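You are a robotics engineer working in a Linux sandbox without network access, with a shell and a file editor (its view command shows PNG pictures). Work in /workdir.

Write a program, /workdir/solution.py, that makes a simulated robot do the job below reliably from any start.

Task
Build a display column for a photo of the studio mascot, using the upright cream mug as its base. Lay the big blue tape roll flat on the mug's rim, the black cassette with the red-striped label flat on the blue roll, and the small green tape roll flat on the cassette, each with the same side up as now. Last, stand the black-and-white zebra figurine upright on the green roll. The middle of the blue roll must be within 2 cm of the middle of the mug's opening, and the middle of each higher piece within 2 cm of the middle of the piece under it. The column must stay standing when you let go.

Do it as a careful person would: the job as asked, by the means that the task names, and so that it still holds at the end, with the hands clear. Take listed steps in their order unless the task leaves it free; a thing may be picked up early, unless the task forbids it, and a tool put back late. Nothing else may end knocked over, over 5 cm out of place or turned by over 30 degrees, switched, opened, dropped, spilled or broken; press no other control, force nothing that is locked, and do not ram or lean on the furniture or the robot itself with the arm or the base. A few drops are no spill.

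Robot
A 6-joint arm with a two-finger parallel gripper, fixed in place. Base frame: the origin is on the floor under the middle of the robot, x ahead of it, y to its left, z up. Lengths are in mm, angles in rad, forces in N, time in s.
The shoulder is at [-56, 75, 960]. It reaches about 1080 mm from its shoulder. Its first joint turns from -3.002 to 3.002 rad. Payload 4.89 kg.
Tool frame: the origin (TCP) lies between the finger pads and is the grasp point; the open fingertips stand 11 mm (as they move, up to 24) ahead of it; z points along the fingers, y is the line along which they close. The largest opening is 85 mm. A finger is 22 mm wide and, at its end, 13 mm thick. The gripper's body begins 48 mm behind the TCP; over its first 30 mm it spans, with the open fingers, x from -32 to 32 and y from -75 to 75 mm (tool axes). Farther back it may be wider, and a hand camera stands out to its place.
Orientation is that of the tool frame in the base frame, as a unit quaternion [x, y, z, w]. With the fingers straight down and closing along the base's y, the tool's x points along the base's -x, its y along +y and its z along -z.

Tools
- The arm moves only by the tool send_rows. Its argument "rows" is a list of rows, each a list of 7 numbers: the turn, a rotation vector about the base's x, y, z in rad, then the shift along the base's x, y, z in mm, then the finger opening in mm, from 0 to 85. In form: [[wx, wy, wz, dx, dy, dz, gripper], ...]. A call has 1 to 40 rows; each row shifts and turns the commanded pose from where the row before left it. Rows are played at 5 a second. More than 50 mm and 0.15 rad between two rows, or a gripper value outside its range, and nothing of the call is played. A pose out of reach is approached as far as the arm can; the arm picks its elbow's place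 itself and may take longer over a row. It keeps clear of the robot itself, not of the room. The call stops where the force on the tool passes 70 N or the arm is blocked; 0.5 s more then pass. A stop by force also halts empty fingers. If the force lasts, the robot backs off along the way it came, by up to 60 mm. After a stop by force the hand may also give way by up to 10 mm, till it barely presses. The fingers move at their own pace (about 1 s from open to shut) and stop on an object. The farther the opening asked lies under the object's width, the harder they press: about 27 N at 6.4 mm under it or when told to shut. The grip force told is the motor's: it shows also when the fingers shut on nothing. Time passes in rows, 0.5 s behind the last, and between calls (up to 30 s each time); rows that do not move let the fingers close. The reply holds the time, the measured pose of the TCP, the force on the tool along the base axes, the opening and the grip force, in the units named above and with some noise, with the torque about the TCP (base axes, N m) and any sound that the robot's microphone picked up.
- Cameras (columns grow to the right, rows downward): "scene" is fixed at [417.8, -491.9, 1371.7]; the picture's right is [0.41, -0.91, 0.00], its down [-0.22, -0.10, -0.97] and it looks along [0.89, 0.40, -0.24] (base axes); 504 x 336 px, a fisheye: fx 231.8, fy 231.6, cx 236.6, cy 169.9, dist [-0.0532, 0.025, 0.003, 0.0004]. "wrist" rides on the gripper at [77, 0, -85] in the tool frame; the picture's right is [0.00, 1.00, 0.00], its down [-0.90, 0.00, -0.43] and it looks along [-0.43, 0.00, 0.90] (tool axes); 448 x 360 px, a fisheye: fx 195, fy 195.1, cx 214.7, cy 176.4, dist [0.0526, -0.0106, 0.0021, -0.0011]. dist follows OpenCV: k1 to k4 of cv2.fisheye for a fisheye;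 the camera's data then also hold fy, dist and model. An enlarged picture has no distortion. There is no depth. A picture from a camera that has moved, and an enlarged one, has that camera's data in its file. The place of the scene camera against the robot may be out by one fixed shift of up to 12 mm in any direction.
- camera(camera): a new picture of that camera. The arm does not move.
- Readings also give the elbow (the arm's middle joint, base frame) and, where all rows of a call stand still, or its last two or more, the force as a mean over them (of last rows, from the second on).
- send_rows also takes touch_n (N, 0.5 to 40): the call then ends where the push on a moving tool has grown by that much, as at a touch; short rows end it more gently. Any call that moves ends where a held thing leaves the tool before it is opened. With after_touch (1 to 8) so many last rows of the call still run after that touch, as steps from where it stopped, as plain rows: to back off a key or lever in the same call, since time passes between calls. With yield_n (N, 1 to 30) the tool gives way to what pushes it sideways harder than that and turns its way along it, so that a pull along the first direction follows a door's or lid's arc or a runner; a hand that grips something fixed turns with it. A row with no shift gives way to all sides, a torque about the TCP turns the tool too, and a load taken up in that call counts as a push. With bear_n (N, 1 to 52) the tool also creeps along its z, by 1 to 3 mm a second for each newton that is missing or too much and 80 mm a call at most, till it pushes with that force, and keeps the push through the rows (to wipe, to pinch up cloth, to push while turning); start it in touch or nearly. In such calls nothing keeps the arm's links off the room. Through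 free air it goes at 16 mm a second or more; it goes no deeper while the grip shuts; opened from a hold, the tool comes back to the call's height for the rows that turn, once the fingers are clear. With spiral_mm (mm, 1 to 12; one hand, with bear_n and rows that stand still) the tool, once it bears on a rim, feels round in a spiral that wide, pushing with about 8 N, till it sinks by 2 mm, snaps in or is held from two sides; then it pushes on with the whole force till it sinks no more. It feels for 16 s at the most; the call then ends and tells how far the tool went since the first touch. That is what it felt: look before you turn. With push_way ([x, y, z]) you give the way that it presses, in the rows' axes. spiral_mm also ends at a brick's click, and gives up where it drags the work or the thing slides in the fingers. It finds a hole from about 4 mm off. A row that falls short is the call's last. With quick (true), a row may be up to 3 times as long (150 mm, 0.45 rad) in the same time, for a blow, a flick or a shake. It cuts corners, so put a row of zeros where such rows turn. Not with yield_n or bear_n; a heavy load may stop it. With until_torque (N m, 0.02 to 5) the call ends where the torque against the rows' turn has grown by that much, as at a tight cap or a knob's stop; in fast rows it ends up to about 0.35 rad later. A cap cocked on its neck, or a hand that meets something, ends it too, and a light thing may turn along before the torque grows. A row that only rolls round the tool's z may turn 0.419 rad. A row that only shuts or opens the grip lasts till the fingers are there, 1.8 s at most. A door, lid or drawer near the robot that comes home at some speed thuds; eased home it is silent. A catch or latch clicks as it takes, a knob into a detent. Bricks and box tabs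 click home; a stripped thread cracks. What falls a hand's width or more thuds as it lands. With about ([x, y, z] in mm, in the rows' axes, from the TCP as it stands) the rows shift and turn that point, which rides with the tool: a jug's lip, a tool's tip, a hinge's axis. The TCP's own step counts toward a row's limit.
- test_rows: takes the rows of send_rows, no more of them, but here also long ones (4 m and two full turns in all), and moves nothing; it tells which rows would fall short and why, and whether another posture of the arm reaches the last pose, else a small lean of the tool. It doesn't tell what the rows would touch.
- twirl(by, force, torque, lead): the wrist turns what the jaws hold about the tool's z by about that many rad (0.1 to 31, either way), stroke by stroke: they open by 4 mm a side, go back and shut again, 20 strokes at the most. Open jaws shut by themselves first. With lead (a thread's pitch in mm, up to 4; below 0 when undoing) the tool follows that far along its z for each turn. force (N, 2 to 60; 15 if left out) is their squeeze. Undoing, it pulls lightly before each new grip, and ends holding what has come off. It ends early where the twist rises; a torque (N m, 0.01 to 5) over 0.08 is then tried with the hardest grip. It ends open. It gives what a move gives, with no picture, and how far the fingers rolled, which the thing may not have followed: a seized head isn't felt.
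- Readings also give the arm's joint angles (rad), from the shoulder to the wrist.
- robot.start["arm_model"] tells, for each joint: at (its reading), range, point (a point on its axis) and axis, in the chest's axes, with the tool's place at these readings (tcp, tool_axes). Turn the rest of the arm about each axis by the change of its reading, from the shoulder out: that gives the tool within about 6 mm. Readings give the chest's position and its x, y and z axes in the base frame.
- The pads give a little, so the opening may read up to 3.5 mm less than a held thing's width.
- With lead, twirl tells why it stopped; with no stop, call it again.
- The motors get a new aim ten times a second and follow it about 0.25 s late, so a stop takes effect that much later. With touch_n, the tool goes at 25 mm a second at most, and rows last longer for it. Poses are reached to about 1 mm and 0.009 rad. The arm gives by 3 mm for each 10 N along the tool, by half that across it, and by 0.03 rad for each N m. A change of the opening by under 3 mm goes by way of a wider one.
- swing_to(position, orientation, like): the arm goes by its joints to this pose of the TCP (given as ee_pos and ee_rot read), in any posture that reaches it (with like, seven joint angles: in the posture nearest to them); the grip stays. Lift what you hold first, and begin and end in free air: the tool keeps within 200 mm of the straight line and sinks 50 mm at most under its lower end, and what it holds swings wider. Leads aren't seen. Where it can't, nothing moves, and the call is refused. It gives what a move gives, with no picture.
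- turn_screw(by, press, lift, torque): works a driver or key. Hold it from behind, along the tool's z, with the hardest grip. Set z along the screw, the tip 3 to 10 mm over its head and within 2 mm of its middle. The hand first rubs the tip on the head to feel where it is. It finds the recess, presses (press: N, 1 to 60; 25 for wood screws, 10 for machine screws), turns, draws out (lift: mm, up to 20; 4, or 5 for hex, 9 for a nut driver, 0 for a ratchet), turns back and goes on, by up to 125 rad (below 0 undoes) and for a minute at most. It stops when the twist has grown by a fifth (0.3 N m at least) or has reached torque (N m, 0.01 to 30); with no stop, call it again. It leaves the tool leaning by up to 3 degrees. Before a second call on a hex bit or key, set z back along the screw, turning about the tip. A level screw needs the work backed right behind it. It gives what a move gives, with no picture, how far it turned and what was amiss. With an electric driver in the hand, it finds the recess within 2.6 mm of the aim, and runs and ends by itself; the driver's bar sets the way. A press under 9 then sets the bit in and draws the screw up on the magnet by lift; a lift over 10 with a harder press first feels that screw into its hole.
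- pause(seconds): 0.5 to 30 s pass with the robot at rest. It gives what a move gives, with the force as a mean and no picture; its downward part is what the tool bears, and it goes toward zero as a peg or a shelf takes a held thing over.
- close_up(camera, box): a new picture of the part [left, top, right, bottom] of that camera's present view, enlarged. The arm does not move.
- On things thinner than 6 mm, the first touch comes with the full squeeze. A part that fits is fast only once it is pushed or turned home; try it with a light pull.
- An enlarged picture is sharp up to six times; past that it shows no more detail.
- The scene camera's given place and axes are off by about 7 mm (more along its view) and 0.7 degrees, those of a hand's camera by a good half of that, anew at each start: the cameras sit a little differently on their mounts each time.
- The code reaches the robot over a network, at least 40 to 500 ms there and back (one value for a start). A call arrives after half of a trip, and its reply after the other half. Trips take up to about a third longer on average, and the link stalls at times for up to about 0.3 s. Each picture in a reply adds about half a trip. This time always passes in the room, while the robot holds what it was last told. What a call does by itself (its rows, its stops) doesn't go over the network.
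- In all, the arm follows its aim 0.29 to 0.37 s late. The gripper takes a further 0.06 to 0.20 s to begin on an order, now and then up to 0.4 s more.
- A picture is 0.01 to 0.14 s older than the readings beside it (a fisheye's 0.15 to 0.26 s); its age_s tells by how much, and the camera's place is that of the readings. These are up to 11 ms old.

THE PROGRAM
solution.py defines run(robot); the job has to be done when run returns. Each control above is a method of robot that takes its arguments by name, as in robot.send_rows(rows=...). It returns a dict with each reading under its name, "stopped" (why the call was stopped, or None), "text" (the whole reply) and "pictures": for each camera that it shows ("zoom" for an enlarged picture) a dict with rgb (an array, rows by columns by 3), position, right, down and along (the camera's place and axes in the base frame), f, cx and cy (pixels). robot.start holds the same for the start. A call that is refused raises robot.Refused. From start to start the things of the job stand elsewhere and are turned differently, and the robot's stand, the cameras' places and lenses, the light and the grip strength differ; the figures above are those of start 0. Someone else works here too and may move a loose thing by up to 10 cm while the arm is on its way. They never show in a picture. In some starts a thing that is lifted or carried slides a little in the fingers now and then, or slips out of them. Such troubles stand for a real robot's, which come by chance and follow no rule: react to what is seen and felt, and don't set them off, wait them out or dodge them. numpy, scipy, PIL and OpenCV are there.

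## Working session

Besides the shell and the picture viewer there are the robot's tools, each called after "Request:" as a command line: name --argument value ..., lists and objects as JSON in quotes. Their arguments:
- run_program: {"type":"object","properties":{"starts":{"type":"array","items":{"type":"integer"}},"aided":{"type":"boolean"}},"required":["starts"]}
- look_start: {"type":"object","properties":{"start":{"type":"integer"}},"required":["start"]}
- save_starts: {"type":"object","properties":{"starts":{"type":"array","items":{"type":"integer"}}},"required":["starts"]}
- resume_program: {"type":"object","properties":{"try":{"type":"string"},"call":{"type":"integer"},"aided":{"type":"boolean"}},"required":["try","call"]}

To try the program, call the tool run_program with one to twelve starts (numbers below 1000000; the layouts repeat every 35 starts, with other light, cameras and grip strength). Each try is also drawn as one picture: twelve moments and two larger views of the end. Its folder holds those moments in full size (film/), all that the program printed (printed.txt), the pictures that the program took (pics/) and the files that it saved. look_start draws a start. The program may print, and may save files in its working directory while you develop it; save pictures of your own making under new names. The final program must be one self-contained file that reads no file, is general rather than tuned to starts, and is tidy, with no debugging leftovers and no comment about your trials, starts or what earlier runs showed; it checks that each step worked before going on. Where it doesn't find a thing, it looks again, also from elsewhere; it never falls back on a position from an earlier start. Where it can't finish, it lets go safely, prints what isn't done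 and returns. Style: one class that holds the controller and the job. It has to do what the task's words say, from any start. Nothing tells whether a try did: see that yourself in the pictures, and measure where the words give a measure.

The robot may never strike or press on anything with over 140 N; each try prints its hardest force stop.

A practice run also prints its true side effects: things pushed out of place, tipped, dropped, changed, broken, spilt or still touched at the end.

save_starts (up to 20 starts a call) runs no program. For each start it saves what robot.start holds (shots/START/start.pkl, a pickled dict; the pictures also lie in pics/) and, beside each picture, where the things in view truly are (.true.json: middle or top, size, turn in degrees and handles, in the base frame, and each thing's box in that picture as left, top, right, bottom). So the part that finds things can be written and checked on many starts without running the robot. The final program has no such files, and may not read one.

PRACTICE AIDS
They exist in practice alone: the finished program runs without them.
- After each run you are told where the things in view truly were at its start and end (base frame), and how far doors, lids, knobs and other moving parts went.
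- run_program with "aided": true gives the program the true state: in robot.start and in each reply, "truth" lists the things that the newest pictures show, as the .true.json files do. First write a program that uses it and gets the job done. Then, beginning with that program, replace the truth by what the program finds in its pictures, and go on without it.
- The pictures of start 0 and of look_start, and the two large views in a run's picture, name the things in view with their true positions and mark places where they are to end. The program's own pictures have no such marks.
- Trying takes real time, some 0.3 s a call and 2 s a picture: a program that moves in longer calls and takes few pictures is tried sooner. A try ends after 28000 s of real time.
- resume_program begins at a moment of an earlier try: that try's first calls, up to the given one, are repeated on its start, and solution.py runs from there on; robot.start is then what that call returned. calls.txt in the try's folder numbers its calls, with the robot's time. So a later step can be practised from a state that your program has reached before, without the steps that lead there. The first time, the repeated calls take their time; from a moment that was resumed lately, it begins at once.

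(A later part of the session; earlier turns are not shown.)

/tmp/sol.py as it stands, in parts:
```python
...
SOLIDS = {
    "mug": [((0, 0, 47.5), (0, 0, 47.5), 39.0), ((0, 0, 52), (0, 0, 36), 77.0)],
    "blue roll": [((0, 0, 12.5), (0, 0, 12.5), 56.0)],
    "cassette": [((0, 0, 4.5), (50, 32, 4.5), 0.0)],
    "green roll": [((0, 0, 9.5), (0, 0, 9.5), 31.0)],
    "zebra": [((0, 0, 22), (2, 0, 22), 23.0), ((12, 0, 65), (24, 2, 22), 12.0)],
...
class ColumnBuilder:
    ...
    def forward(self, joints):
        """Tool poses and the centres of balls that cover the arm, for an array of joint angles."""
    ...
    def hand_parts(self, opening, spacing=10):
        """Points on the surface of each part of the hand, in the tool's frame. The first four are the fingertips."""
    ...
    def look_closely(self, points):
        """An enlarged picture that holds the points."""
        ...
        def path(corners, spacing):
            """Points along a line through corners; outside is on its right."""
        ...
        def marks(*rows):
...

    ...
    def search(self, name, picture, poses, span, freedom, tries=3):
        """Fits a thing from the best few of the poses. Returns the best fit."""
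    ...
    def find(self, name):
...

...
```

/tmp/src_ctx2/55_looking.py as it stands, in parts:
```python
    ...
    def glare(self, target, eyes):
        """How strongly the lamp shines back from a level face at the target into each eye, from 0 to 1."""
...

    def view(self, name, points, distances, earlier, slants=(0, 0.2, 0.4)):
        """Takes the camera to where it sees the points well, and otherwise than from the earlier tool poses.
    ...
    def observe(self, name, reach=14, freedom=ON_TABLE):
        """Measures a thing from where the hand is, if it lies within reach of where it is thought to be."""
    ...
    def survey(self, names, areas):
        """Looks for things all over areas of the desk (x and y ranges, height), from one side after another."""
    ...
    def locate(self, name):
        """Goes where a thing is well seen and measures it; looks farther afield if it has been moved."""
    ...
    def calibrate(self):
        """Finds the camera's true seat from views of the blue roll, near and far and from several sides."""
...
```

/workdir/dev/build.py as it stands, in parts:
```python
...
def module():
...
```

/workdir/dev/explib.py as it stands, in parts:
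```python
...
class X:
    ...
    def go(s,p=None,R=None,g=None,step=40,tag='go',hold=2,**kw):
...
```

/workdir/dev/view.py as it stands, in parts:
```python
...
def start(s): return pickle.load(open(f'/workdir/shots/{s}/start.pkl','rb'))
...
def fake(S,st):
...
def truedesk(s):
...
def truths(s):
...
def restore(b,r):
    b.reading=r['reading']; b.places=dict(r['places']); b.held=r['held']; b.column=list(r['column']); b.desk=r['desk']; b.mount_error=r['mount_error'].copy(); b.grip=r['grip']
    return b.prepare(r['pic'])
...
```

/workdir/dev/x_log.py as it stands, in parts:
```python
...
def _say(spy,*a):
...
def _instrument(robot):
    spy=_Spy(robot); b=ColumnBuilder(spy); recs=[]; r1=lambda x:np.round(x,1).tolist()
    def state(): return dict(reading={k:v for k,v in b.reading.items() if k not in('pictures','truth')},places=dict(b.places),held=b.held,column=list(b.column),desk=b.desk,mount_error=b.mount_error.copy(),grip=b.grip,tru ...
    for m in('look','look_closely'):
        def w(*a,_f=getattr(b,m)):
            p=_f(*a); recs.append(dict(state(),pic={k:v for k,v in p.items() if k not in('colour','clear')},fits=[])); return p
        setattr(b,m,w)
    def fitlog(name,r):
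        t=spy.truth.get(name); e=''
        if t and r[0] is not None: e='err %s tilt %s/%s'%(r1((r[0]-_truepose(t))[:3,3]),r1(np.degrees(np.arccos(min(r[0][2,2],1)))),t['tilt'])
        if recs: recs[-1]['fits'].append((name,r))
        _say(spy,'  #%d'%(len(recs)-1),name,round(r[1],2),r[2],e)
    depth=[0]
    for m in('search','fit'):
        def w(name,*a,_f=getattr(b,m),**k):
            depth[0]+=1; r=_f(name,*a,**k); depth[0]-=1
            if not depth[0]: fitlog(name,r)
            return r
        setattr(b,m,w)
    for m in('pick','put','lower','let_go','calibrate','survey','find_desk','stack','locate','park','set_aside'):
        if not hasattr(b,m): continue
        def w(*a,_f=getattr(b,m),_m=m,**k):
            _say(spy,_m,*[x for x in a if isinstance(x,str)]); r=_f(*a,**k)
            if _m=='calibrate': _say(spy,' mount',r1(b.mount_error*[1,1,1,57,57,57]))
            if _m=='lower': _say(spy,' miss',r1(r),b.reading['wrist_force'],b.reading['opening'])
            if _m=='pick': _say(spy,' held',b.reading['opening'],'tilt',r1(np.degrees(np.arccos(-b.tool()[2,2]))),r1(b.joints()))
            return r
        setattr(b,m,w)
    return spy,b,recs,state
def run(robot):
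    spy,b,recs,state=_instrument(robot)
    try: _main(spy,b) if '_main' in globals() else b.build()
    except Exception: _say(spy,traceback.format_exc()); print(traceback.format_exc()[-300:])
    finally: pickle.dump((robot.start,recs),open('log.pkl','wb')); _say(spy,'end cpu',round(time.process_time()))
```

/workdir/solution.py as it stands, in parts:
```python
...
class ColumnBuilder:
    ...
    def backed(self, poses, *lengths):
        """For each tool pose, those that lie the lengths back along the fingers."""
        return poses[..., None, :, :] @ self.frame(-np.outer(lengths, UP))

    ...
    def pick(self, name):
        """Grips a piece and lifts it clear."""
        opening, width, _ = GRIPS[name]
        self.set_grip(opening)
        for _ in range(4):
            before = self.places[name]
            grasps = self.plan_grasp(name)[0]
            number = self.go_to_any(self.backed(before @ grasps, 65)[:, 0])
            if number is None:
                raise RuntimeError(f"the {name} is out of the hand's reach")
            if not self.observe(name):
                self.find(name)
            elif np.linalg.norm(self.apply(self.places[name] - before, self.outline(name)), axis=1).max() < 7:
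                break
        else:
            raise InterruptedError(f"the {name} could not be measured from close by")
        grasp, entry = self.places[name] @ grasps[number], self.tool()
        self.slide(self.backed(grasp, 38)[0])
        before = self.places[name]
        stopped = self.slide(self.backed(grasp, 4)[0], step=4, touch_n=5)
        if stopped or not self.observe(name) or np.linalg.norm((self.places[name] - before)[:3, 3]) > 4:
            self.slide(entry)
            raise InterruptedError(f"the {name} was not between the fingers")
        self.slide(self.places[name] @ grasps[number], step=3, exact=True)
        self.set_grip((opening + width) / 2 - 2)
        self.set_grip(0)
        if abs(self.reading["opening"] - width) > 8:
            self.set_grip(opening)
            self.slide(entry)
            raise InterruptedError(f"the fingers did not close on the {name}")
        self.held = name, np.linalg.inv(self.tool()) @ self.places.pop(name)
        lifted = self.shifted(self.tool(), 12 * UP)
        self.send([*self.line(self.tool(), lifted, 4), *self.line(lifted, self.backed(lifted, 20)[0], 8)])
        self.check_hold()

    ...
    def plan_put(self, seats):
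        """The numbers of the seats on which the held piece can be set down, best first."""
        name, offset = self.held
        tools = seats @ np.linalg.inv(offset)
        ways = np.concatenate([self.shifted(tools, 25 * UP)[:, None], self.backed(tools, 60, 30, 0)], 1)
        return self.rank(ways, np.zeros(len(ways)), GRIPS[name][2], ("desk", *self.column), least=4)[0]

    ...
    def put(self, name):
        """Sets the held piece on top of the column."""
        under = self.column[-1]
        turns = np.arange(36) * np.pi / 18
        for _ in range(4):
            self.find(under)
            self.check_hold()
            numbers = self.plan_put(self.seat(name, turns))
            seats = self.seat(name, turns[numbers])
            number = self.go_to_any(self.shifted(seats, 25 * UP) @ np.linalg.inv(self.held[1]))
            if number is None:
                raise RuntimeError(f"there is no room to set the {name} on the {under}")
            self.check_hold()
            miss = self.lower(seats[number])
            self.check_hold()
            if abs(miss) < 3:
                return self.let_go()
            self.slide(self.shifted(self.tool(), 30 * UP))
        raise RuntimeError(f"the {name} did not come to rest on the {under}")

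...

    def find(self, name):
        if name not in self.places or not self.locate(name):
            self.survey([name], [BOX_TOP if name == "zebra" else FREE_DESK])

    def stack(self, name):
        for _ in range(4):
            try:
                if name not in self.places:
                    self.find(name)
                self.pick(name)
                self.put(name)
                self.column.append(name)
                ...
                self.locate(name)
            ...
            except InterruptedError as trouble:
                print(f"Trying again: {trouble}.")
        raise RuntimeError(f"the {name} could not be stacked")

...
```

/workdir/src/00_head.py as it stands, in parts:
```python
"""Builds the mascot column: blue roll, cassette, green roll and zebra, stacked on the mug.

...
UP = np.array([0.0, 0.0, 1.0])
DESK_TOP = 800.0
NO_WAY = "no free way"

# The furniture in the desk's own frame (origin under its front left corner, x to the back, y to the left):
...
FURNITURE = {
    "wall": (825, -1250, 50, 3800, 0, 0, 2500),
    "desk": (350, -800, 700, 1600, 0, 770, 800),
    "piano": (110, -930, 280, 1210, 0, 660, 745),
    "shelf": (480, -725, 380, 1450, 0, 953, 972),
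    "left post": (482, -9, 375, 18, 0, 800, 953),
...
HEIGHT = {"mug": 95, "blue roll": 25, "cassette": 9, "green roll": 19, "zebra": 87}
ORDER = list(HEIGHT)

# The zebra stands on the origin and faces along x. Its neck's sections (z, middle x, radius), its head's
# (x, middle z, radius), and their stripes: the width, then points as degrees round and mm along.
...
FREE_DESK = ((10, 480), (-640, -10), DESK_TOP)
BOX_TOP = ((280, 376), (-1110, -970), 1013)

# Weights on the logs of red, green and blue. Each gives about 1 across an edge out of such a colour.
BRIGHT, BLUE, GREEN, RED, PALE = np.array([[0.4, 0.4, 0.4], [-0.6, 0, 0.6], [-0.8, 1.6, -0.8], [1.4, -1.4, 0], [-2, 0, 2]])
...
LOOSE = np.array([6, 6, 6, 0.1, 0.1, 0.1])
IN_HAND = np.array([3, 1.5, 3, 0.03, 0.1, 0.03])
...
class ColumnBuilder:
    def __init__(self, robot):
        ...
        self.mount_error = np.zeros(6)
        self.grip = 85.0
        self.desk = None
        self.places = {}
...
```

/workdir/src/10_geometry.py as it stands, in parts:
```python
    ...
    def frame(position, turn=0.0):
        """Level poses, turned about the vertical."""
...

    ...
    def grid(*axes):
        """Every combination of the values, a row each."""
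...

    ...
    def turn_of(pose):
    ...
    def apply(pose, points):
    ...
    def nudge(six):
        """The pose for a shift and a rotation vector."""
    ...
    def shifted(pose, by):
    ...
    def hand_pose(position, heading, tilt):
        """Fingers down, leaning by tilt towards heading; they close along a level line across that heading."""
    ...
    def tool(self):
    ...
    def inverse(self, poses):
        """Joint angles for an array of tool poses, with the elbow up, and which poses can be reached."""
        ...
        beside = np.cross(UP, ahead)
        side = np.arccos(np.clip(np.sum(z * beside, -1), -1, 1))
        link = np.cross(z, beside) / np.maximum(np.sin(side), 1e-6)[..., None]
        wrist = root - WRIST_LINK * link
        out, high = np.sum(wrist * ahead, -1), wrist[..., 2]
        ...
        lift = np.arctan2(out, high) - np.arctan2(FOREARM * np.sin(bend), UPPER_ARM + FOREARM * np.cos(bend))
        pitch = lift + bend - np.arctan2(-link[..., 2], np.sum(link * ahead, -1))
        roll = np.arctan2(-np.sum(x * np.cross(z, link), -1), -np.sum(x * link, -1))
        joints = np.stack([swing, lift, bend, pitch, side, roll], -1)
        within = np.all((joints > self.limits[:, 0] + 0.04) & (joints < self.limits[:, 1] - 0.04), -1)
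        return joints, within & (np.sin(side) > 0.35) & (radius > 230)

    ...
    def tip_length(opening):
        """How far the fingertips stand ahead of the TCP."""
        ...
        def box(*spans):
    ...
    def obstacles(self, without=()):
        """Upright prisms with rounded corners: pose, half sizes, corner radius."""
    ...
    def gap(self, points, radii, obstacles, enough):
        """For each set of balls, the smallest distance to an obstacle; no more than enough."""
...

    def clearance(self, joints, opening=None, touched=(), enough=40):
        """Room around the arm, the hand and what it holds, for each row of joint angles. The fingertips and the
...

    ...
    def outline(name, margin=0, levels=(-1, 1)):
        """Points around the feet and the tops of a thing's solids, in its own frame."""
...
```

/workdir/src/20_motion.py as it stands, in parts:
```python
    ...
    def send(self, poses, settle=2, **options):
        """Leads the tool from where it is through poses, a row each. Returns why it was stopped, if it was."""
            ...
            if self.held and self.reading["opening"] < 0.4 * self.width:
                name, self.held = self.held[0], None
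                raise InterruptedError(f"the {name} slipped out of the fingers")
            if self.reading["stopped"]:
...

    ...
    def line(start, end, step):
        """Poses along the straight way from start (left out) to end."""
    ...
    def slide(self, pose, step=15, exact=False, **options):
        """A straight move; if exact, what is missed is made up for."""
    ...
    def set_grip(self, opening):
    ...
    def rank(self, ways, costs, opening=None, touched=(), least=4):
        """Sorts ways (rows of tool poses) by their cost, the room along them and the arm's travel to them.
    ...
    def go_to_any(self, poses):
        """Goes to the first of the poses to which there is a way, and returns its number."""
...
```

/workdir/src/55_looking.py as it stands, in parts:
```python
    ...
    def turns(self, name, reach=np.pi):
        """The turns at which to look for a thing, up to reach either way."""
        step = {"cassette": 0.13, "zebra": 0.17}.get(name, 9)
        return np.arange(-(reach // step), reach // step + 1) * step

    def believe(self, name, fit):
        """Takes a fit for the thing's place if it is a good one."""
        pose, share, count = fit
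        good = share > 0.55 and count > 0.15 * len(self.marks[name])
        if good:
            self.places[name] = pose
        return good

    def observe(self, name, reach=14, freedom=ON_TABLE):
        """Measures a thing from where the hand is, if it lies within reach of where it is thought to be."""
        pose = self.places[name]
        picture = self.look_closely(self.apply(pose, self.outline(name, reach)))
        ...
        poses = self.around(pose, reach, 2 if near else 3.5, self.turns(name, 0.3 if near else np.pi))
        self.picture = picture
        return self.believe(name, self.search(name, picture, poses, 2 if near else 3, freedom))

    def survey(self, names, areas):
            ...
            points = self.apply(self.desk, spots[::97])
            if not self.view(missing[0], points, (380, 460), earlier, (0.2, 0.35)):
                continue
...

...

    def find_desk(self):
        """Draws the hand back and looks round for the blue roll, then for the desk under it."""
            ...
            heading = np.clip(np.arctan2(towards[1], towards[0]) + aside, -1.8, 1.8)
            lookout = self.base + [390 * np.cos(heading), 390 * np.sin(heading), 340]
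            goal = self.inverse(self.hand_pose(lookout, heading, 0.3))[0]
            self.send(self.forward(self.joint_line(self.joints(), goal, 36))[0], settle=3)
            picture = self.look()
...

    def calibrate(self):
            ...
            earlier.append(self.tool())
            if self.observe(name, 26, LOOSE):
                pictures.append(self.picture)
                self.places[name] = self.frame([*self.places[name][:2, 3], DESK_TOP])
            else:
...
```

```bash
cd /workdir; cat > src/60_handling.py <<'E'

    # ---- Picking up and putting down

    def grasps(self, name):
        """Groups of ways to hold a piece: the width between the pads, tool poses in the piece's frame, their costs."""
        def pinch(width, point, heading, tilt, depth):
            poses = self.hand_pose(point, heading, tilt)
            return self.shifted(poses, (depth - self.tip_length(width))[:, None] * poses[:, :3, 2])

        if name == "zebra":
            heading, tilt, depth = self.grid((0, np.pi), np.arange(0, 0.7, 0.15), [11]).T
            yield 34, pinch(34, [0, 0, 50], heading, tilt, depth), tilt + heading / 3
            heading, tilt, depth = self.grid(np.radians(np.arange(-125, 126, 5)), (1.13, 1.25), (12, 9, 6, 4)).T
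            yield 44, pinch(44, [0, 0, 16], heading, tilt, depth), 0.5 * np.cos(heading) ** 2 + 20 / depth
            return
        all_round = np.arange(36) * np.pi / 18
        width, lowest, choices = {
            "blue roll": (19, 4, (all_round, (0, 0.12), [0], (-47.3, 47.3))),
            "cassette": (64, 1.8, ((0, np.pi), np.arange(-0.3, 0.91, 0.1), (-24, -12, 0, 12, 24), [0])),
            "green roll": (62, 1.8, (all_round, np.arange(0, 0.91, 0.1), [0], [0])),
        }[name]
        heading, tilt, ahead, aside = self.grid(*choices).T
        tips = np.stack([ahead + 10 * np.sin(tilt), aside, lowest + 11 * np.abs(np.sin(tilt))], -1)
        tips = self.apply(self.frame(0 * UP, heading), tips[:, None])[:, 0]
        yield width, pinch(width, tips, heading, tilt, 0 * tilt), 1.2 * np.abs(tilt) + np.abs(ahead) / 15

    def backed(self, poses, *lengths):
        """For each tool pose, those that lie the lengths back along the fingers."""
        return poses[..., None, :, :] @ self.frame(-np.outer(lengths, UP))

    def beneath(self, height):
        """The furniture and the things that reach no higher than a height."""
        tops = {name: box[-1] for name, box in FURNITURE.items()}
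        tops.update({name: pose[2, 3] + HEIGHT[name] for name, pose in self.places.items()})
        return [name for name, top in tops.items() if top < height + 3]

    def plan_grasp(self, name):
        """The grasps that are open as things stand, best first: cost, grasp, width and the opening to come with."""
        place, plans = self.places[name], []
        for (width, grasps, costs), spare in itertools.product(self.grasps(name), (24, 12)):
            ways = self.backed(place @ grasps, 65, 32, 0)
            ways = np.concatenate([ways, self.shifted(ways[:, ::2], 12 * UP)], 1)
            costs = costs + self.glare(place[:3, 3], (ways[:, 0] @ self.mount)[:, :3, 3]) + 30 / spare
            opening = min(width + spare, 85)
            numbers, costs = self.rank(ways, costs, opening, (name, *self.beneath(place[2, 3])))
            plans += [(cost, grasps[number], width, opening) for number, cost in zip(numbers, costs)]
        return sorted(plans, key=lambda plan: plan[0])

    def approach(self, name):
        """Brings the open fingers up to a piece. Returns the grasp and the width for which they stand ready."""
        for _ in range(4):
            before, plans = self.places[name], self.plan_grasp(name)
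            number = self.go_to_any([self.backed(before @ plan[1], 65)[0] for plan in plans[:8]])
            if number is None:
                distance = np.linalg.norm(before[:3, 3] - self.base)
                raise RuntimeError(f"the hand cannot reach the {name}, {distance:.0f} mm from the shoulder")
            _, grasp, width, opening = plans[number]
            self.set_grip(opening)
            if not self.observe(name):
                self.find(name)
            elif self.apart(name, before, self.places[name]) < 5:
                return grasp, width
        raise InterruptedError(f"the {name} could not be measured from close by")

    def pick(self, name):
        """Grips a piece and lifts it clear."""
        grasp, width = self.approach(name)
        before, entry, opening = self.places[name], self.tool(), self.grip
        stopped = (self.slide(self.backed(before @ grasp, 40)[0], step=8)
                   or self.slide(self.backed(before @ grasp, 4)[0], step=4, touch_n=5))
        if stopped or not self.observe(name) or self.apart(name, before, self.places[name]) > 5:
            self.slide(entry, step=6)
            raise InterruptedError(f"the {name} was not between the fingers")
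        self.slide(self.places[name] @ grasp, step=3, exact=True)
        self.set_grip(width + 7)
        self.set_grip(0)
        self.width = self.reading["opening"]
        if abs(self.width - width) > 7:
            self.set_grip(opening)
            self.slide(entry, step=6)
            raise InterruptedError(f"the fingers did not close on the {name}")
        self.held = name, np.linalg.inv(self.tool()) @ self.places.pop(name)
        lifted = self.shifted(self.tool(), 12 * UP)
        self.send([*self.line(self.tool(), lifted, 4), *self.line(lifted, self.backed(lifted, 30)[0], 8)])
        self.check_hold()

    def check_hold(self):
        """Measures how the piece sits in the fingers now. Returns whether it was seen there."""
        name, offset = self.held
        pose = self.tool() @ offset
        picture = self.look_closely(self.apply(pose, self.outline(name, 12)))
        fit = self.fit(name, [picture], pose, IN_HAND, 3)
        if fit[1] < 0.85:
            steps = np.arange(-16, 17, 2)
            slides = self.nudge(self.grid(steps, [0], steps, [0], np.arange(-0.5, 0.51, 0.05), [0]))
            other = self.search(name, picture, self.tool() @ slides @ offset, 2, IN_HAND)
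            fit = other if other[1] > fit[1] + 0.05 else fit
        if self.is_good(name, fit):
            self.held = name, np.linalg.inv(self.tool()) @ fit[0]
        return self.is_good(name, fit)

    def plan_put(self, seats):
        """The numbers of the seats on which the held piece can be set down, best first."""
        name, offset = self.held
        tools = seats @ np.linalg.inv(offset)
        ways = np.concatenate([self.shifted(tools, 20 * UP)[:, None], self.backed(tools, 60, 30, 0)], 1)
        costs = np.linalg.norm(seats[:, :3, 3] - self.tool()[:3, 3], axis=1) / 300
        return self.rank(ways, costs, min(self.width + 14, 85), (name, *self.beneath(seats[0, 2, 3])))[0]

    def hover(self, seats):
        """Takes the held piece to just above the best of the seats. Returns that seat."""
        seats = seats[self.plan_put(seats)]
        number = self.go_to_any(self.shifted(seats, 20 * UP) @ np.linalg.inv(self.held[1]))
        if number is None:
            raise RuntimeError(f"there is no room to set the {self.held[0]} down")
        return seats[number]

    def lower(self, seat):
        """Sets the held piece on a seat by touch and lets go. If it does not rest there level, lifts it again.
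        Returns whether it has let go."""
        name = self.held[0]
        self.check_hold()
        if not len(self.plan_put(seat[None])):
            return False
        above = self.shifted(seat, 20 * UP) @ np.linalg.inv(self.held[1])
        self.slide(above, step=8)
        touched = (self.slide(self.shifted(above, -15 * UP), step=4, exact=True, touch_n=3)
                   or self.slide(self.shifted(self.tool(), -11 * UP), step=0.6, touch_n=2.5, settle=0))
        self.check_hold()
        rest = np.linalg.solve(seat, self.tool() @ self.held[1])
        if not touched or np.hypot(*rest[:2, 3]) > 3.5 or abs(rest[2, 3]) > 5 or rest[2, 2] < np.cos(0.08):
            self.slide(above, step=5)
            return False
        self.held, self.places[name] = None, seat
        self.set_grip(min(self.width + 5, 85))
        self.set_grip(min(self.width + 14, 85))
        self.send(self.line(self.tool(), self.backed(self.tool(), 60)[0], 6))
        return True

    def seat(self, name, turn):
        """Where a piece belongs on the column, at a turn. The zebra's head is ahead of its foot."""
        under = ORDER[ORDER.index(name) - 1]
        top = self.places[under][:3, 3] + HEIGHT[under] * UP
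        return self.frame(top, turn) @ self.frame([-3 * (name == "zebra"), 0, 0])

    def put(self):
        """Sets the held piece on top of the column."""
        name = self.held[0]
        for attempt in range(5):
            if not self.check_column():
                raise InterruptedError("the column has lost a piece")
            self.check_hold()
            seat = self.hover(self.seat(name, np.arange(36) * np.pi / 18))
            moved = self.glance_at_column()
            if (moved < 8 or attempt and np.isnan(moved)) and self.lower(self.seat(name, self.turn_of(seat))):
                return
        raise RuntimeError(f"the {name} did not come to rest on the {self.column[-1]}")

    def set_aside(self):
        """Sets the held piece on a free part of the desk."""
        spots = self.apply(self.desk, self.grid(np.arange(65, 230, 20), np.arange(-600, -64, 20), [DESK_TOP]))
        room = self.gap((spots + 8 * UP)[:, None], 0, self.obstacles(["desk"]), 110)
        spots = spots[room > room.max() - 15]
        seats = self.frame(spots[:, None], np.arange(12) * np.pi / 6).reshape(-1, 4, 4)
        if not any(self.lower(self.hover(seats)) for _ in range(3)):
            raise RuntimeError(f"the {self.held[0]} did not come to rest on the desk")
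E
cat > src/70_job.py <<'E'

    # ---- The job

    def off_seat(self, name):
        """How far a piece is from where it belongs on the column."""
        place = self.places[name]
        return np.linalg.norm((place - self.seat(name, self.turn_of(place)))[:3, 3])

    def follow_column(self, name, before):
        """Moves the rest of the column along with a part that has been measured anew. Returns by how much."""
        shift = (self.places[name] - before)[:3, 3]
        for other in set(self.column) - {name}:
            self.places[other] = self.shifted(self.places[other], shift)
        return np.linalg.norm(shift)

    def glance_at_column(self):
        """Measures the column from where the hand is. Returns how far it has moved, or NaN if it is not seen."""
        for name in reversed(self.column):
            before = self.places[name]
            if self.observe(name):
                return self.follow_column(name, before)
        return np.nan

    def check_column(self):
        """Goes and measures the column's top. Returns whether all that was stacked is still there."""
        count = len(self.column)
        while len(self.column) > 1:
            name = self.column[-1]
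            before = self.places[name]
            if self.locate(name):
                self.follow_column(name, before)
                return len(self.column) == count
            del self.places[self.column.pop()]
        self.find("mug")
        return count == 1

    def stack(self, name):
        """Gets the next piece onto the column, from wherever it is."""
        if self.held and self.held[0] != name:
            self.set_aside()
        if not self.held:
            self.find(name)
            if self.off_seat(name) > TOLERANCE:
                self.pick(name)
        if self.held:
            self.put()
            self.find(name)
        if self.off_seat(name) > TOLERANCE:
            raise InterruptedError(f"the {name} is {self.off_seat(name):.0f} mm off its seat")
        self.column.append(name)

    def build(self):
        overview = self.find_desk()
        self.survey(ORDER[:4], [FREE_DESK])
        self.calibrate()
        self.desk = self.fit("desk", [overview], self.desk, [30, 30, 0, 0, 0, 0.1], 14)[0]
        troubles = 0
        while len(self.column) < len(ORDER):
            try:
                self.stack(ORDER[len(self.column)])
                if len(self.column) == len(ORDER):
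                    self.check_column()
            except InterruptedError as trouble:
                troubles += 1
                if troubles > 12:
                    raise
                print(f"Trying again: {trouble}.")

    def stand_clear(self):
        """Puts down what the hand may still hold and draws it back."""
        if self.held:
            self.set_aside()
        if self.desk is not None:
            heading = self.turn_of(self.desk)
            self.go_to_any([self.lookout(heading + aside) for aside in (0, 0.4, -0.4)])

    def work(self):
        for step in (self.build, self.stand_clear):
            try:
                step()
            except (RuntimeError, InterruptedError, self.robot.Refused) as trouble:
                print(f"Stopped: {trouble}.")
        missing = ORDER[len(self.column):]
        print(f"Not done: {', '.join(missing)} not on the column." if missing else "The column stands.")


def run(robot):
    ColumnBuilder(robot).work()
E
python3 - <<'E'
def sub(p,a,b,n=1):
    s=open(p).read(); assert a in s,(p,a); open(p,'w').write(s.replace(a,b) if n==0 else s.replace(a,b,n))
p='src/00_head.py'
sub(p,'''NO_WAY = "no free way"
''','''TOLERANCE = 6.0  # how far off its seat a piece may be left
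NO_WAY = "no free way"
''')
sub(p,'''BOX_TOP = ((280, 376), (-1110, -970), 1013)
''','''BOX_TOP = ((280, 376), (-1110, -970), 1013)
SHELF_TOP = ((300, 480), (-1220, -930), 972)
''')
p='src/20_motion.py'
sub(p,'''                name, self.held = self.held[0], None
''','''                name = self.held[0]
                self.held, self.places[name] = None, self.landing(self.tool() @ self.held[1])
''')
p='src/10_geometry.py'
sub(p,'''    def clearance(''','''    def landing(self, pose):
        """Where a piece that falls straight down from a pose comes to lie."""
        drop = pose[:3, 3] - np.arange(-6, 2000)[:, None, None] * UP
        landed = np.flatnonzero(self.gap(drop, 0, self.obstacles(), 1) <= 0)
        foot = drop[landed[0], 0] if len(landed) else [*pose[:2, 3], DESK_TOP]
        return self.frame(foot, self.turn_of(pose))

    def apart(self, name, first, second):
        """How far apart two poses of a thing are; a round thing's turn does not count."""
        points = self.outline(name) if name in TURN_STEP else np.zeros((1, 3))
        return np.linalg.norm(self.apply(first - second, points), axis=1).max()

    def clearance(''')
p='src/00_head.py'
sub(p,'''ORDER = list(HEIGHT)
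''','''ORDER = list(HEIGHT)
TURN_STEP = {"cassette": 0.13, "zebra": 0.17}  # for the search of things that are not round
''')
p='src/55_looking.py'
sub(p,'''step = {"cassette": 0.13, "zebra": 0.17}.get(name, 9)''','''step = TURN_STEP.get(name, 9)''')
sub(p,'''    def believe(self, name, fit):
        """Takes a fit for the thing's place if it is a good one."""
        pose, share, count = fit
        good = share > 0.55 and count > 0.15 * len(self.marks[name])
        if good:
            self.places[name] = pose
        return good
''','''    def is_good(self, name, fit):
        _, share, count = fit
        return share > 0.65 and count > 35 if name == "zebra" else share > 0.55 and count > 0.15 * len(self.marks[name])

    def believe(self, name, fit):
        """Takes a fit for the thing's place if it is a good one."""
        if self.is_good(name, fit):
            self.places[name] = fit[0]
        return self.is_good(name, fit)
''')
sub(p,'''        """Measures a thing from where the hand is, if it lies within reach of where it is thought to be."""''','''        """Measures a thing from where the hand is, if it lies within reach of where it is thought to be.
        Returns the picture in which it was found."""''')
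sub(p,'''        self.picture = picture
        return self.believe(name, self.search(name, picture, poses, 2 if near else 3, freedom))
''','''        return picture if self.believe(name, self.search(name, picture, poses, 2 if near else 3, freedom)) else None
''')
sub(p,'''            if self.observe(name, 26, LOOSE):
                pictures.append(self.picture)
''','''            picture = self.observe(name, 26, LOOSE)
            if picture:
                pictures.append(picture)
''')
sub(p,'(380, 460), earlier','(380, 460, 650), earlier')
sub(p,'''    def find_desk(self):''','''    def find(self, name):
        """Measures a thing where it was last seen, or else searches for it."""
        if name not in self.places or not self.locate(name):
            self.survey([name], [BOX_TOP, BOX_TOP, SHELF_TOP, FREE_DESK] if name == "zebra" else [FREE_DESK])

    def lookout(self, heading):
        """A tool pose high up and near the robot, from which the camera sees far along a heading."""
        return self.hand_pose(self.base + [390 * np.cos(heading), 390 * np.sin(heading), 340], heading, 0.3)

    def find_desk(self):''')
sub(p,'''            lookout = self.base + [390 * np.cos(heading), 390 * np.sin(heading), 340]
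            goal = self.inverse(self.hand_pose(lookout, heading, 0.3))[0]
''','''            goal = self.inverse(self.lookout(heading))[0]
''')
p='dev/x_log.py'
sub(p,"else b.build()","else b.work()")
sub(p,"for m in('pick','put','lower','let_go','calibrate','survey','find_desk','stack','locate','park','set_aside'):","for m in('pick','put','lower','calibrate','survey','find_desk','stack','locate','set_aside','check_column','glance_at_column','hover','stand_clear'):")
sub(p,"if _m=='lower': _say(spy,' miss',r1(r),","if _m=='glance_at_column': _say(spy,' moved',r1(r))\n            if _m=='lower': _say(spy,' ok' if r else ' NOT OK',")
sub(p,"grip=b.grip,","grip=b.grip,width=b.width,")
sub('dev/view.py',"b.grip=r['grip']","b.grip=r['grip']; b.width=r.get('width',0)")
E
cat > /tmp/feas.py <<'E'
import sys,time; sys.path.insert(0,'/workdir/dev')
from view import *; import build
S=build.module(); np.set_printoptions(suppress=True,precision=2)
def scene(s):
    b=fake(S,start(s)); b.desk=truedesk(s); T=truths(s); T['zebra']=b.desk@b.frame([328,-1077,1013],np.radians(68))
    T.setdefault('green roll',b.desk@b.frame([350,-250,800])); b.places=T; return b
def dry(b):
    out=[]
    for n in S.ORDER[1:]:
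        b.held=None; P=b.plan_grasp(n)
        if not P: out.append(f'{n[:4]} NOGRASP'); 
        else:
            c,g,w,o=P[0]; b.held=(n,np.linalg.inv(g)); b.width=w; pl=b.places.pop(n)
            k=b.plan_put(b.seat(n,np.arange(36)*np.pi/18))
            out.append(f'{n[:4]} c{c:.1f} t{np.degrees(np.arccos(-g[2,2])):.0f} o{o} n{len(P)} put{len(k)}'+(f' d{-(g[:3,3]-[0,0,16])@g[:3,2]:.0f}' if w==44 else ''))
        b.places[n]=b.seat(n,0.); b.column.append(n)
    return out
if __name__=='__main__':
    for s in range(35): t=time.time(); print(s,*dry(scene(s)),round(time.time()-t,1),sep=' | ')
E
python3 /tmp/feas.py
```

```text
0 | blue c1.9 t0 o43 n262 put34 | cass c2.2 t0 o85 n226 put35 | gree NOGRASP | zebr c5.1 t65 o68 n324 put28 d10 | 2.0
1 | blue c2.0 t0 o43 n280 put35 | cass c2.1 t0 o85 n242 put34 | gree NOGRASP | zebr NOGRASP | 1.4
2 | blue c1.9 t0 o43 n198 put34 | cass c2.0 t0 o85 n240 put35 | gree NOGRASP | zebr NOGRASP | 1.0
3 | blue c2.0 t0 o43 n215 put34 | cass c2.0 t0 o85 n164 put35 | gree c2.6 t23 o85 n108 put34 | zebr c2.3 t0 o58 n378 put35 | 1.9
4 | blue c2.0 t0 o43 n246 put34 | cass c3.7 t11 o85 n95 put35 | gree NOGRASP | zebr c5.1 t65 o68 n256 put23 d10 | 1.7
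5 | blue c2.0 t0 o43 n226 put0 | cass c2.0 t0 o85 n184 put0 | gree NOGRASP | zebr c2.2 t0 o58 n378 put35 | 2.0
6 | blue c1.9 t0 o43 n154 put35 | cass c3.8 t17 o85 n81 put34 | gree NOGRASP | zebr NOGRASP | 1.0
7 | blue c2.0 t0 o43 n192 put35 | cass c2.0 t0 o85 n152 put34 | gree c2.7 t0 o85 n128 put34 | zebr c5.0 t65 o68 n352 put26 d10 | 2.2
8 | blue c2.0 t0 o43 n234 put35 | cass c2.3 t0 o85 n172 put34 | gree NOGRASP | zebr NOGRASP | 1.0
9 | blue c2.0 t0 o43 n205 put34 | cass c2.1 t0 o85 n204 put35 | gree NOGRASP | zebr c5.1 t65 o68 n336 put28 d10 | 1.8
10 | blue c2.1 t0 o43 n196 put35 | cass c2.1 t0 o85 n200 put34 | gree c3.3 t40 o85 n40 put34 | zebr c2.1 t0 o58 n378 put34 | 1.9
11 | blue c1.9 t0 o43 n210 put35 | cass c2.0 t0 o85 n186 put34 | gree c2.9 t29 o85 n62 put34 | zebr c2.1 t0 o58 n392 put34 | 2.6
12 | blue c2.0 t0 o43 n136 put35 | cass c2.0 t0 o85 n172 put34 | gree NOGRASP | zebr c5.1 t65 o68 n344 put24 d10 | 1.7
13 | blue c1.9 t0 o43 n112 put34 | cass c2.1 t0 o85 n224 put35 | gree NOGRASP | zebr NOGRASP | 1.2
14 | blue c2.0 t0 o43 n234 put35 | cass c2.0 t0 o85 n184 put34 | gree c2.0 t0 o85 n251 put34 | zebr c2.2 t0 o58 n378 put34 | 2.2
15 | blue c2.0 t0 o43 n248 put35 | cass c2.1 t0 o85 n164 put35 | gree c4.1 t46 o85 n12 put31 | zebr c5.0 t65 o68 n264 put23 d10 | 2.1
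16 | blue c2.0 t0 o43 n229 put35 | cass c2.0 t0 o85 n236 put34 | gree c2.6 t23 o85 n128 put34 | zebr c3.7 t9 o58 n362 put34 | 2.2
17 | blue c2.0 t0 o43 n260 put35 | cass c1.9 t0 o85 n240 put35 | gree NOGRASP | zebr c5.1 t65 o68 n200 put24 d10 | 1.4
18 | blue c2.0 t0 o43 n197 put35 | cass c2.0 t0 o85 n160 put35 | gree c4.8 t40 o85 n6 put33 | zebr c5.1 t65 o68 n352 put25 d10 | 2.0
19 | blue c1.9 t0 o43 n242 put34 | cass c2.0 t0 o85 n240 put35 | gree NOGRASP | zebr c6.2 t72 o68 n48 put21 d10 | 1.3
20 | blue c2.0 t0 o43 n242 put34 | cass c2.1 t0 o85 n134 put35 | gree c2.0 t0 o85 n488 put35 | zebr c2.2 t0 o58 n378 put35 | 2.3
21 | blue c1.9 t0 o43 n204 put35 | cass c2.4 t0 o85 n138 put34 | gree NOGRASP | zebr NOGRASP | 0.9
22 | blue c1.9 t0 o43 n280 put35 | cass c2.7 t0 o85 n138 put34 | gree NOGRASP | zebr NOGRASP | 0.7
23 | blue c1.9 t0 o43 n196 put0 | cass c2.0 t0 o85 n240 put0 | gree NOGRASP | zebr c5.0 t65 o68 n324 put12 d10 | 1.3
24 | blue c2.0 t0 o43 n190 put34 | cass c2.1 t0 o85 n118 put34 | gree c2.4 t11 o85 n128 put34 | zebr c2.9 t26 o58 n368 put34 | 1.7
25 | blue c1.9 t0 o43 n260 put34 | cass c1.9 t0 o85 n240 put35 | gree NOGRASP | zebr c5.0 t65 o68 n200 put26 d10 | 1.0
26 | blue c2.0 t0 o43 n210 put34 | cass c2.1 t0 o85 n174 put35 | gree c2.6 t17 o85 n108 put35 | zebr c2.0 t0 o58 n378 put35 | 1.6
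27 | blue c1.9 t0 o43 n230 put34 | cass c2.1 t0 o85 n180 put35 | gree NOGRASP | zebr c5.0 t65 o68 n136 put29 d10 | 0.9
28 | blue c1.9 t0 o43 n208 put34 | cass c3.3 t0 o85 n166 put35 | gree c2.7 t11 o85 n63 put35 | zebr c2.1 t0 o58 n392 put35 | 1.6
29 | blue c2.0 t0 o43 n216 put35 | cass c2.0 t0 o85 n186 put34 | gree NOGRASP | zebr NOGRASP | 0.9
30 | blue c1.9 t0 o43 n230 put34 | cass c2.0 t0 o85 n230 put35 | gree NOGRASP | zebr c5.0 t65 o68 n304 put26 d10 | 1.3
31 | blue c2.2 t0 o43 n170 put35 | cass c2.0 t0 o85 n234 put34 | gree c2.9 t29 o85 n66 put34 | zebr c3.7 t9 o58 n362 put34 | 1.7
32 | blue c1.9 t0 o43 n254 put35 | cass c2.1 t0 o85 n182 put34 | gree c3.3 t40 o85 n30 put34 | zebr c2.2 t0 o58 n378 put34 | 1.4
33 | blue c2.0 t0 o43 n214 put34 | cass c2.0 t0 o85 n238 put35 | gree NOGRASP | zebr c5.1 t65 o68 n256 put25 d10 | 1.3
34 | blue c2.0 t0 o43 n180 put34 | cass c2.7 t0 o85 n210 put35 | gree NOGRASP | zebr c5.0 t65 o68 n298 put30 d10 | 1.3
```

```bash
cd /workdir; cat > /tmp/feas2.py <<'E'
import sys; sys.path.insert(0,'/tmp')
from feas import *
def detail(b,J,opening,name):
    poses,balls,radii=b.forward(J); parts=b.hand_parts(opening,15); names=list(S.FURNITURE)+[n for n in b.places for _ in S.SOLIDS[n]]; O=b.obstacles(); R=[]
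    pn=['tip']*4+['knuck']*2+['side']*2+['link']*2+['body','plug','bracket','camera']
    for n,o in zip(names,O):
        if n==name: continue
        for k in range(len(radii)): R.append((b.gap(balls[:,k:k+1],radii[k],[o],30).min(),n,'ball%d'%k))
        for k,p in enumerate(parts):
            if k<4 and n=='desk': continue
            R.append((b.gap(b.apply(poses,p),0,[o],30).min(),n,pn[k]))
    R.sort(); seen=set(); out=[]
    for r,n,p in R:
        if n not in seen and len(out)<3: seen.add(n); out.append(f'{n}/{p} {r:.0f}')
    return out
def best(b,name):
    (w,G,c),=b.grasps(name); place=b.places[name]; ways=b.backed(place@G,65,32,0); ways=np.concatenate([ways,b.shifted(ways[:,::2],12*S.UP)],1)
    J,ok=b.inverse(ways); n=np.flatnonzero(ok.all(1))
    if not len(n): return 'unreach'
    room=np.min([b.clearance(J[n,k],76,(name,*b.beneath(800))) for k in range(5)],0); i=n[room.argmax()]; g=np.linalg.inv(b.desk)@place@G[i]
    return f'room {room.max():.0f} tilt {np.degrees(np.arccos(-g[2,2])):.0f} head {np.degrees(np.arctan2(g[1,2],g[0,2])):.0f} {detail(b,J[i],76,name)}'
if __name__=='__main__':
  for s in (0,4,5,9,12,17,19,21,23,25,27,30,33,34):
    b=scene(s); print(s,(np.linalg.inv(b.desk)@b.places['green roll'])[:2,3].round())
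    for n in('blue roll','cassette'): b.places[n]=b.seat(n,0.)
    print('   column',best(b,'green roll'))
    for n in('blue roll','cassette','mug'): b.places.pop(n)
    print('   alone ',best(b,'green roll'))
E
python3 /tmp/feas2.py
```

```text
0 [ 370. -285.]
   column room -3 tilt 52 head -10 ['shelf/plug -3', 'mug/ball20 -3', 'desk/camera -0']
   alone  room -3 tilt 52 head 0 ['shelf/plug -3', 'interface/ball20 -1', 'desk/camera -0']
4 [ 319. -175.]
   column room -0 tilt 46 head 23 ['cassette/ball20 -0', 'recorder/side 1', 'shelf/plug 5']
   alone  room 1 tilt 46 head 23 ['recorder/side 1', 'shelf/plug 5', 'desk/camera 13']
5 [ 262. -248.]
   column room -2 tilt 46 head -49 ['mug/tip -2', 'recorder/ball33 5', 'desk/camera 12']
   alone  room 31 tilt 34 head 11 ['controller/ball0 30', 'desk/ball0 30', 'direct box/ball0 30']
9 [ 332. -283.]
   column room 0 tilt 52 head -34 ['desk/camera 0', 'shelf/plug 3', 'blue roll/ball0 30']
   alone  room 1 tilt 46 head -4 ['shelf/plug 1', 'desk/camera 13', 'controller/ball0 30']
12 [ 351. -292.]
   column room -10 tilt 46 head -31 ['cassette/ball16 -10', 'shelf/plug -9', 'blue roll/ball16 -3']
   alone  room -0 tilt 52 head -1 ['desk/camera -0', 'interface/ball20 1', 'shelf/plug 4']
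17 [ 353. -296.]
   column room -4 tilt 52 head -37 ['shelf/plug -4', 'desk/camera 0', 'mug/ball20 23']
   alone  room 0 tilt 52 head -7 ['desk/camera 0', 'shelf/plug 0', 'controller/ball0 30']
19 [ 380. -349.]
   column room -9 tilt 52 head -26 ['shelf/ball33 -9', 'desk/camera 0', 'mug/ball20 17']
   alone  room -4 tilt 52 head 4 ['shelf/plug -4', 'desk/camera 0', 'interface/side 28']
21 [ 392. -322.]
   column room -14 tilt 52 head -22 ['shelf/ball33 -14', 'desk/camera -0', 'mug/ball20 2']
   alone  room -9 tilt 52 head -2 ['shelf/plug -9', 'desk/camera -0', 'controller/ball0 30']
23 [ 361. -215.]
   column room -11 tilt 52 head -28 ['recorder/camera -11', 'mug/ball20 -8', 'blue roll/ball20 -4']
   alone  room -3 tilt 52 head 2 ['shelf/plug -3', 'desk/camera -0', 'recorder/side 24']
25 [ 360. -230.]
   column room -3 tilt 52 head -22 ['shelf/plug -3', 'desk/camera 0', 'recorder/side 4']
   alone  room -3 tilt 52 head -22 ['shelf/plug -3', 'desk/camera 0', 'recorder/side 4']
27 [ 395. -382.]
   column room -17 tilt 52 head -25 ['shelf/ball33 -17', 'mug/ball20 -8', 'desk/camera -0']
   alone  room -11 tilt 52 head 5 ['shelf/ball33 -11', 'interface/side -5', 'desk/camera -0']
30 [ 364. -405.]
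   column room -15 tilt 52 head -46 ['shelf/ball33 -15', 'desk/camera 0', 'mug/ball20 3']
   alone  room -6 tilt 52 head -26 ['interface/side -6', 'shelf/plug -4', 'desk/camera 0']
33 [ 304. -196.]
   column room 2 tilt 40 head 9 ['cassette/ball20 2', 'shelf/plug 8', 'blue roll/ball20 8']
   alone  room 12 tilt 46 head 19 ['desk/camera 12', 'shelf/plug 16', 'recorder/side 16']
34 [ 324. -380.]
   column room -3 tilt 52 head -51 ['shelf/plug -3', 'desk/camera 0', 'blue roll/ball20 11']
   alone  room 6 tilt 46 head -11 ['shelf/plug 6', 'interface/side 6', 'desk/camera 13']
```

```bash
cd /workdir; python3 - <<'E'
def sub(p,a,b,n=1):
    s=open(p).read(); assert a in s,(p,a); open(p,'w').write(s.replace(a,b) if n==0 else s.replace(a,b,n))
p='src/10_geometry.py'
sub(p,'''        side = np.arccos(np.clip(np.sum(z * beside, -1), -1, 1))
        link = np.cross(z, beside) / np.maximum(np.sin(side), 1e-6)[..., None]
''','''        side = self.posture * np.arccos(np.clip(np.sum(z * beside, -1), -0.999, 0.999))
        link = np.cross(z, beside) / np.sin(side)[..., None]
''')
sub(p,'''        pitch = lift + bend - np.arctan2(-link[..., 2], np.sum(link * ahead, -1))
''','''        pitch = lift + bend - np.arctan2(-link[..., 2], np.sum(link * ahead, -1))
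        pitch = (pitch + 1.3) % (2 * np.pi) - 1.3
''')
sub(p,'(np.sin(side) > 0.35)','(np.abs(np.sin(side)) > 0.35)')
sub('src/00_head.py','''        self.grip = 85.0
''','''        self.posture = 1
        self.grip = 85.0
''')
E
cat > /tmp/feas3.py <<'E'
import sys; sys.path.insert(0,'/tmp')
from feas2 import *
def best2(b,name='green roll',verbose=True):
    heading,tilt,low,ahead=b.grid(b.turn_of(b.desk)+np.radians(np.arange(-60,61,5)),np.radians(np.arange(40,61,2)),(2,5,8),(4,8)).T
    fw=np.stack([np.cos(heading),np.sin(heading),0*tilt],-1)
    tips=b.places[name][:3,3]+fw*(ahead-11*np.cos(tilt)+7)[:,None]+np.outer(low+11*np.sin(tilt),S.UP)
    G=b.hand_pose(tips,heading,tilt); G=b.shifted(G,-b.tip_length(62)*G[:,:3,2])
    out=-fw+0.1*S.UP
    ways=np.stack([b.shifted(G,out*70),b.shifted(G,out*35),G,b.shifted(G,3*S.UP)],1)
    J,ok=b.inverse(ways); n=np.flatnonzero(ok.all(1))
    if not len(n): return 'unreach'
    room=np.min([b.clearance(J[n,k],80,(name,*b.beneath(800))) for k in range(4)],0); i=n[room.argmax()]; g=np.linalg.inv(b.desk)@G[i]
    return f'room {room.max():.0f} n{(room>4).sum()} t{np.degrees(tilt[i]):.0f} h{np.degrees(np.arctan2(g[1,2],g[0,2])):.0f} low{low[i]:.0f} {detail(b,J[i],80,name)}'
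for s in (0,4,5,9,12,15,17,18,19,21,23,25,27,30,33,34,1,2,6,13):
    b=scene(s); print(s,(np.linalg.inv(b.desk)@b.places['green roll'])[:2,3].round())
    for n in('blue roll','cassette'): b.places[n]=b.seat(n,0.)
    for b.posture in(1,-1): print('  ',b.posture,best2(b))
E
python3 /tmp/feas3.py
```

```text
0 [ 370. -285.]
   1 room 4 n0 t50 h-15 low2 ['desk/camera 4', 'shelf/plug 4', 'mug/ball20 12']
   -1 room 4 n0 t50 h-5 low2 ['desk/camera 4', 'shelf/plug 4', 'blue roll/ball0 30']
4 [ 319. -175.]
   1 room -0 n0 t42 h20 low2 ['recorder/side -0', 'blue roll/ball20 1', 'cassette/ball20 3']
   -1 room 9 n47 t50 h35 low8 ['shelf/plug 9', 'desk/camera 10', 'recorder/side 12']
5 [ 262. -248.]
   1 room -8 n0 t52 h-35 low8 ['recorder/side -8', 'mug/tip -7', 'desk/camera 5']
   -1 room -20 n0 t60 h-10 low2 ['mug/knuck -20', 'desk/camera -15', 'blue roll/ball0 30']
9 [ 332. -283.]
   1 room 8 n37 t48 h-20 low2 ['desk/camera 8', 'shelf/plug 10', 'blue roll/ball17 16']
   -1 room 5 n2 t52 h35 low8 ['desk/camera 5', 'shelf/plug 6', 'cassette/ball31 17']
12 [ 351. -292.]
   1 room -2 n0 t44 h-30 low2 ['cassette/ball16 -2', 'shelf/plug -2', 'blue roll/ball16 6']
   -1 room -31 n0 t60 h40 low8 ['cassette/ball31 -31', 'blue roll/ball32 -30', 'mug/ball33 -18']
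15 [ 306. -272.]
   1 room 19 n181 t44 h-10 low5 ['mug/ball20 19', 'desk/camera 20', 'shelf/plug 20']
   -1 room 21 n408 t44 h0 low8 ['shelf/plug 21', 'desk/camera 23', 'blue roll/ball0 30']
17 [ 353. -296.]
   1 room 4 n0 t50 h-35 low2 ['shelf/plug 4', 'desk/camera 4', 'mug/ball20 18']
   -1 room 4 n0 t50 h20 low2 ['shelf/plug 4', 'desk/camera 4', 'cassette/ball31 26']
18 [ 288. -381.]
   1 room 17 n149 t46 h-50 low8 ['shelf/plug 17', 'desk/camera 19', 'cassette/ball20 28']
   -1 room 9 n19 t50 h-15 low8 ['mug/side 9', 'interface/side 9', 'desk/camera 10']
19 [ 380. -349.]
   1 room 1 n0 t54 h-25 low8 ['desk/camera 1', 'shelf/ball33 2', 'mug/ball20 15']
   -1 room 4 n0 t50 h0 low2 ['shelf/plug 4', 'desk/camera 4', 'blue roll/ball0 30']
21 [ 392. -322.]
   1 room -2 n0 t54 h-20 low5 ['desk/camera -2', 'shelf/ball33 -0', 'mug/ball20 2']
   -1 room 1 n0 t54 h-5 low8 ['desk/camera 1', 'shelf/ball33 2', 'blue roll/ball0 30']
23 [ 361. -215.]
   1 room -14 n0 t40 h-15 low8 ['shelf/ball34 -14', 'cassette/ball20 -12', 'recorder/side -9']
   -1 room 3 n0 t50 h0 low2 ['desk/camera 3', 'shelf/plug 4', 'recorder/side 12']
25 [ 360. -230.]
   1 room 4 n0 t50 h-10 low2 ['shelf/plug 4', 'desk/camera 4', 'recorder/side 5']
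   -1 room 4 n0 t50 h20 low2 ['shelf/plug 4', 'desk/camera 4', 'blue roll/ball0 30']
27 [ 395. -382.]
   1 room -4 n0 t56 h-30 low8 ['shelf/ball32 -4', 'desk/camera -4', 'mug/ball20 9']
   -1 room -2 n0 t54 h-20 low5 ['desk/camera -2', 'shelf/ball33 -2', 'interface/side 14']
30 [ 364. -405.]
   1 room -3 n0 t54 h-45 low5 ['mug/ball20 -3', 'shelf/ball32 -2', 'desk/camera -2']
   -1 room -4 n0 t56 h-25 low8 ['interface/side -4', 'desk/camera -3', 'shelf/plug 5']
33 [ 304. -196.]
   1 room 2 n0 t40 h10 low8 ['cassette/ball20 2', 'blue roll/ball20 7', 'shelf/plug 10']
   -1 room 18 n224 t46 h25 low8 ['shelf/plug 18', 'desk/camera 18', 'recorder/side 20']
34 [ 324. -380.]
   1 room 4 n0 t50 h-55 low2 ['shelf/plug 4', 'desk/camera 4', 'blue roll/ball20 25']
   -1 room 11 n111 t48 h-20 low5 ['desk/camera 11', 'shelf/plug 12', 'interface/side 14']
1 [ 342. -245.]
   1 room 8 n58 t48 h5 low2 ['desk/camera 8', 'shelf/plug 8', 'blue roll/ball0 30']
   -1 room 8 n58 t48 h0 low2 ['desk/camera 8', 'shelf/plug 10', 'blue roll/ball0 30']
2 [ 352. -314.]
   1 room 5 n8 t52 h0 low8 ['desk/camera 5', 'shelf/plug 5', 'mug/ball20 16']
   -1 room 5 n8 t52 h0 low8 ['desk/camera 5', 'shelf/plug 7', 'blue roll/ball0 30']
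6 [ 347. -178.]
   1 room 6 n1 t52 h15 low8 ['desk/camera 6', 'recorder/side 6', 'shelf/plug 7']
   -1 room 6 n1 t52 h15 low8 ['desk/camera 6', 'recorder/side 6', 'shelf/plug 7']
13 [ 352. -132.]
   1 room -6 n0 t56 h50 low8 ['recorder/side -6', 'desk/camera -3', 'shelf/ball33 3']
   -1 room -13 n0 t48 h45 low8 ['shelf/ball33 -13', 'recorder/side -12', 'desk/camera 14']
```

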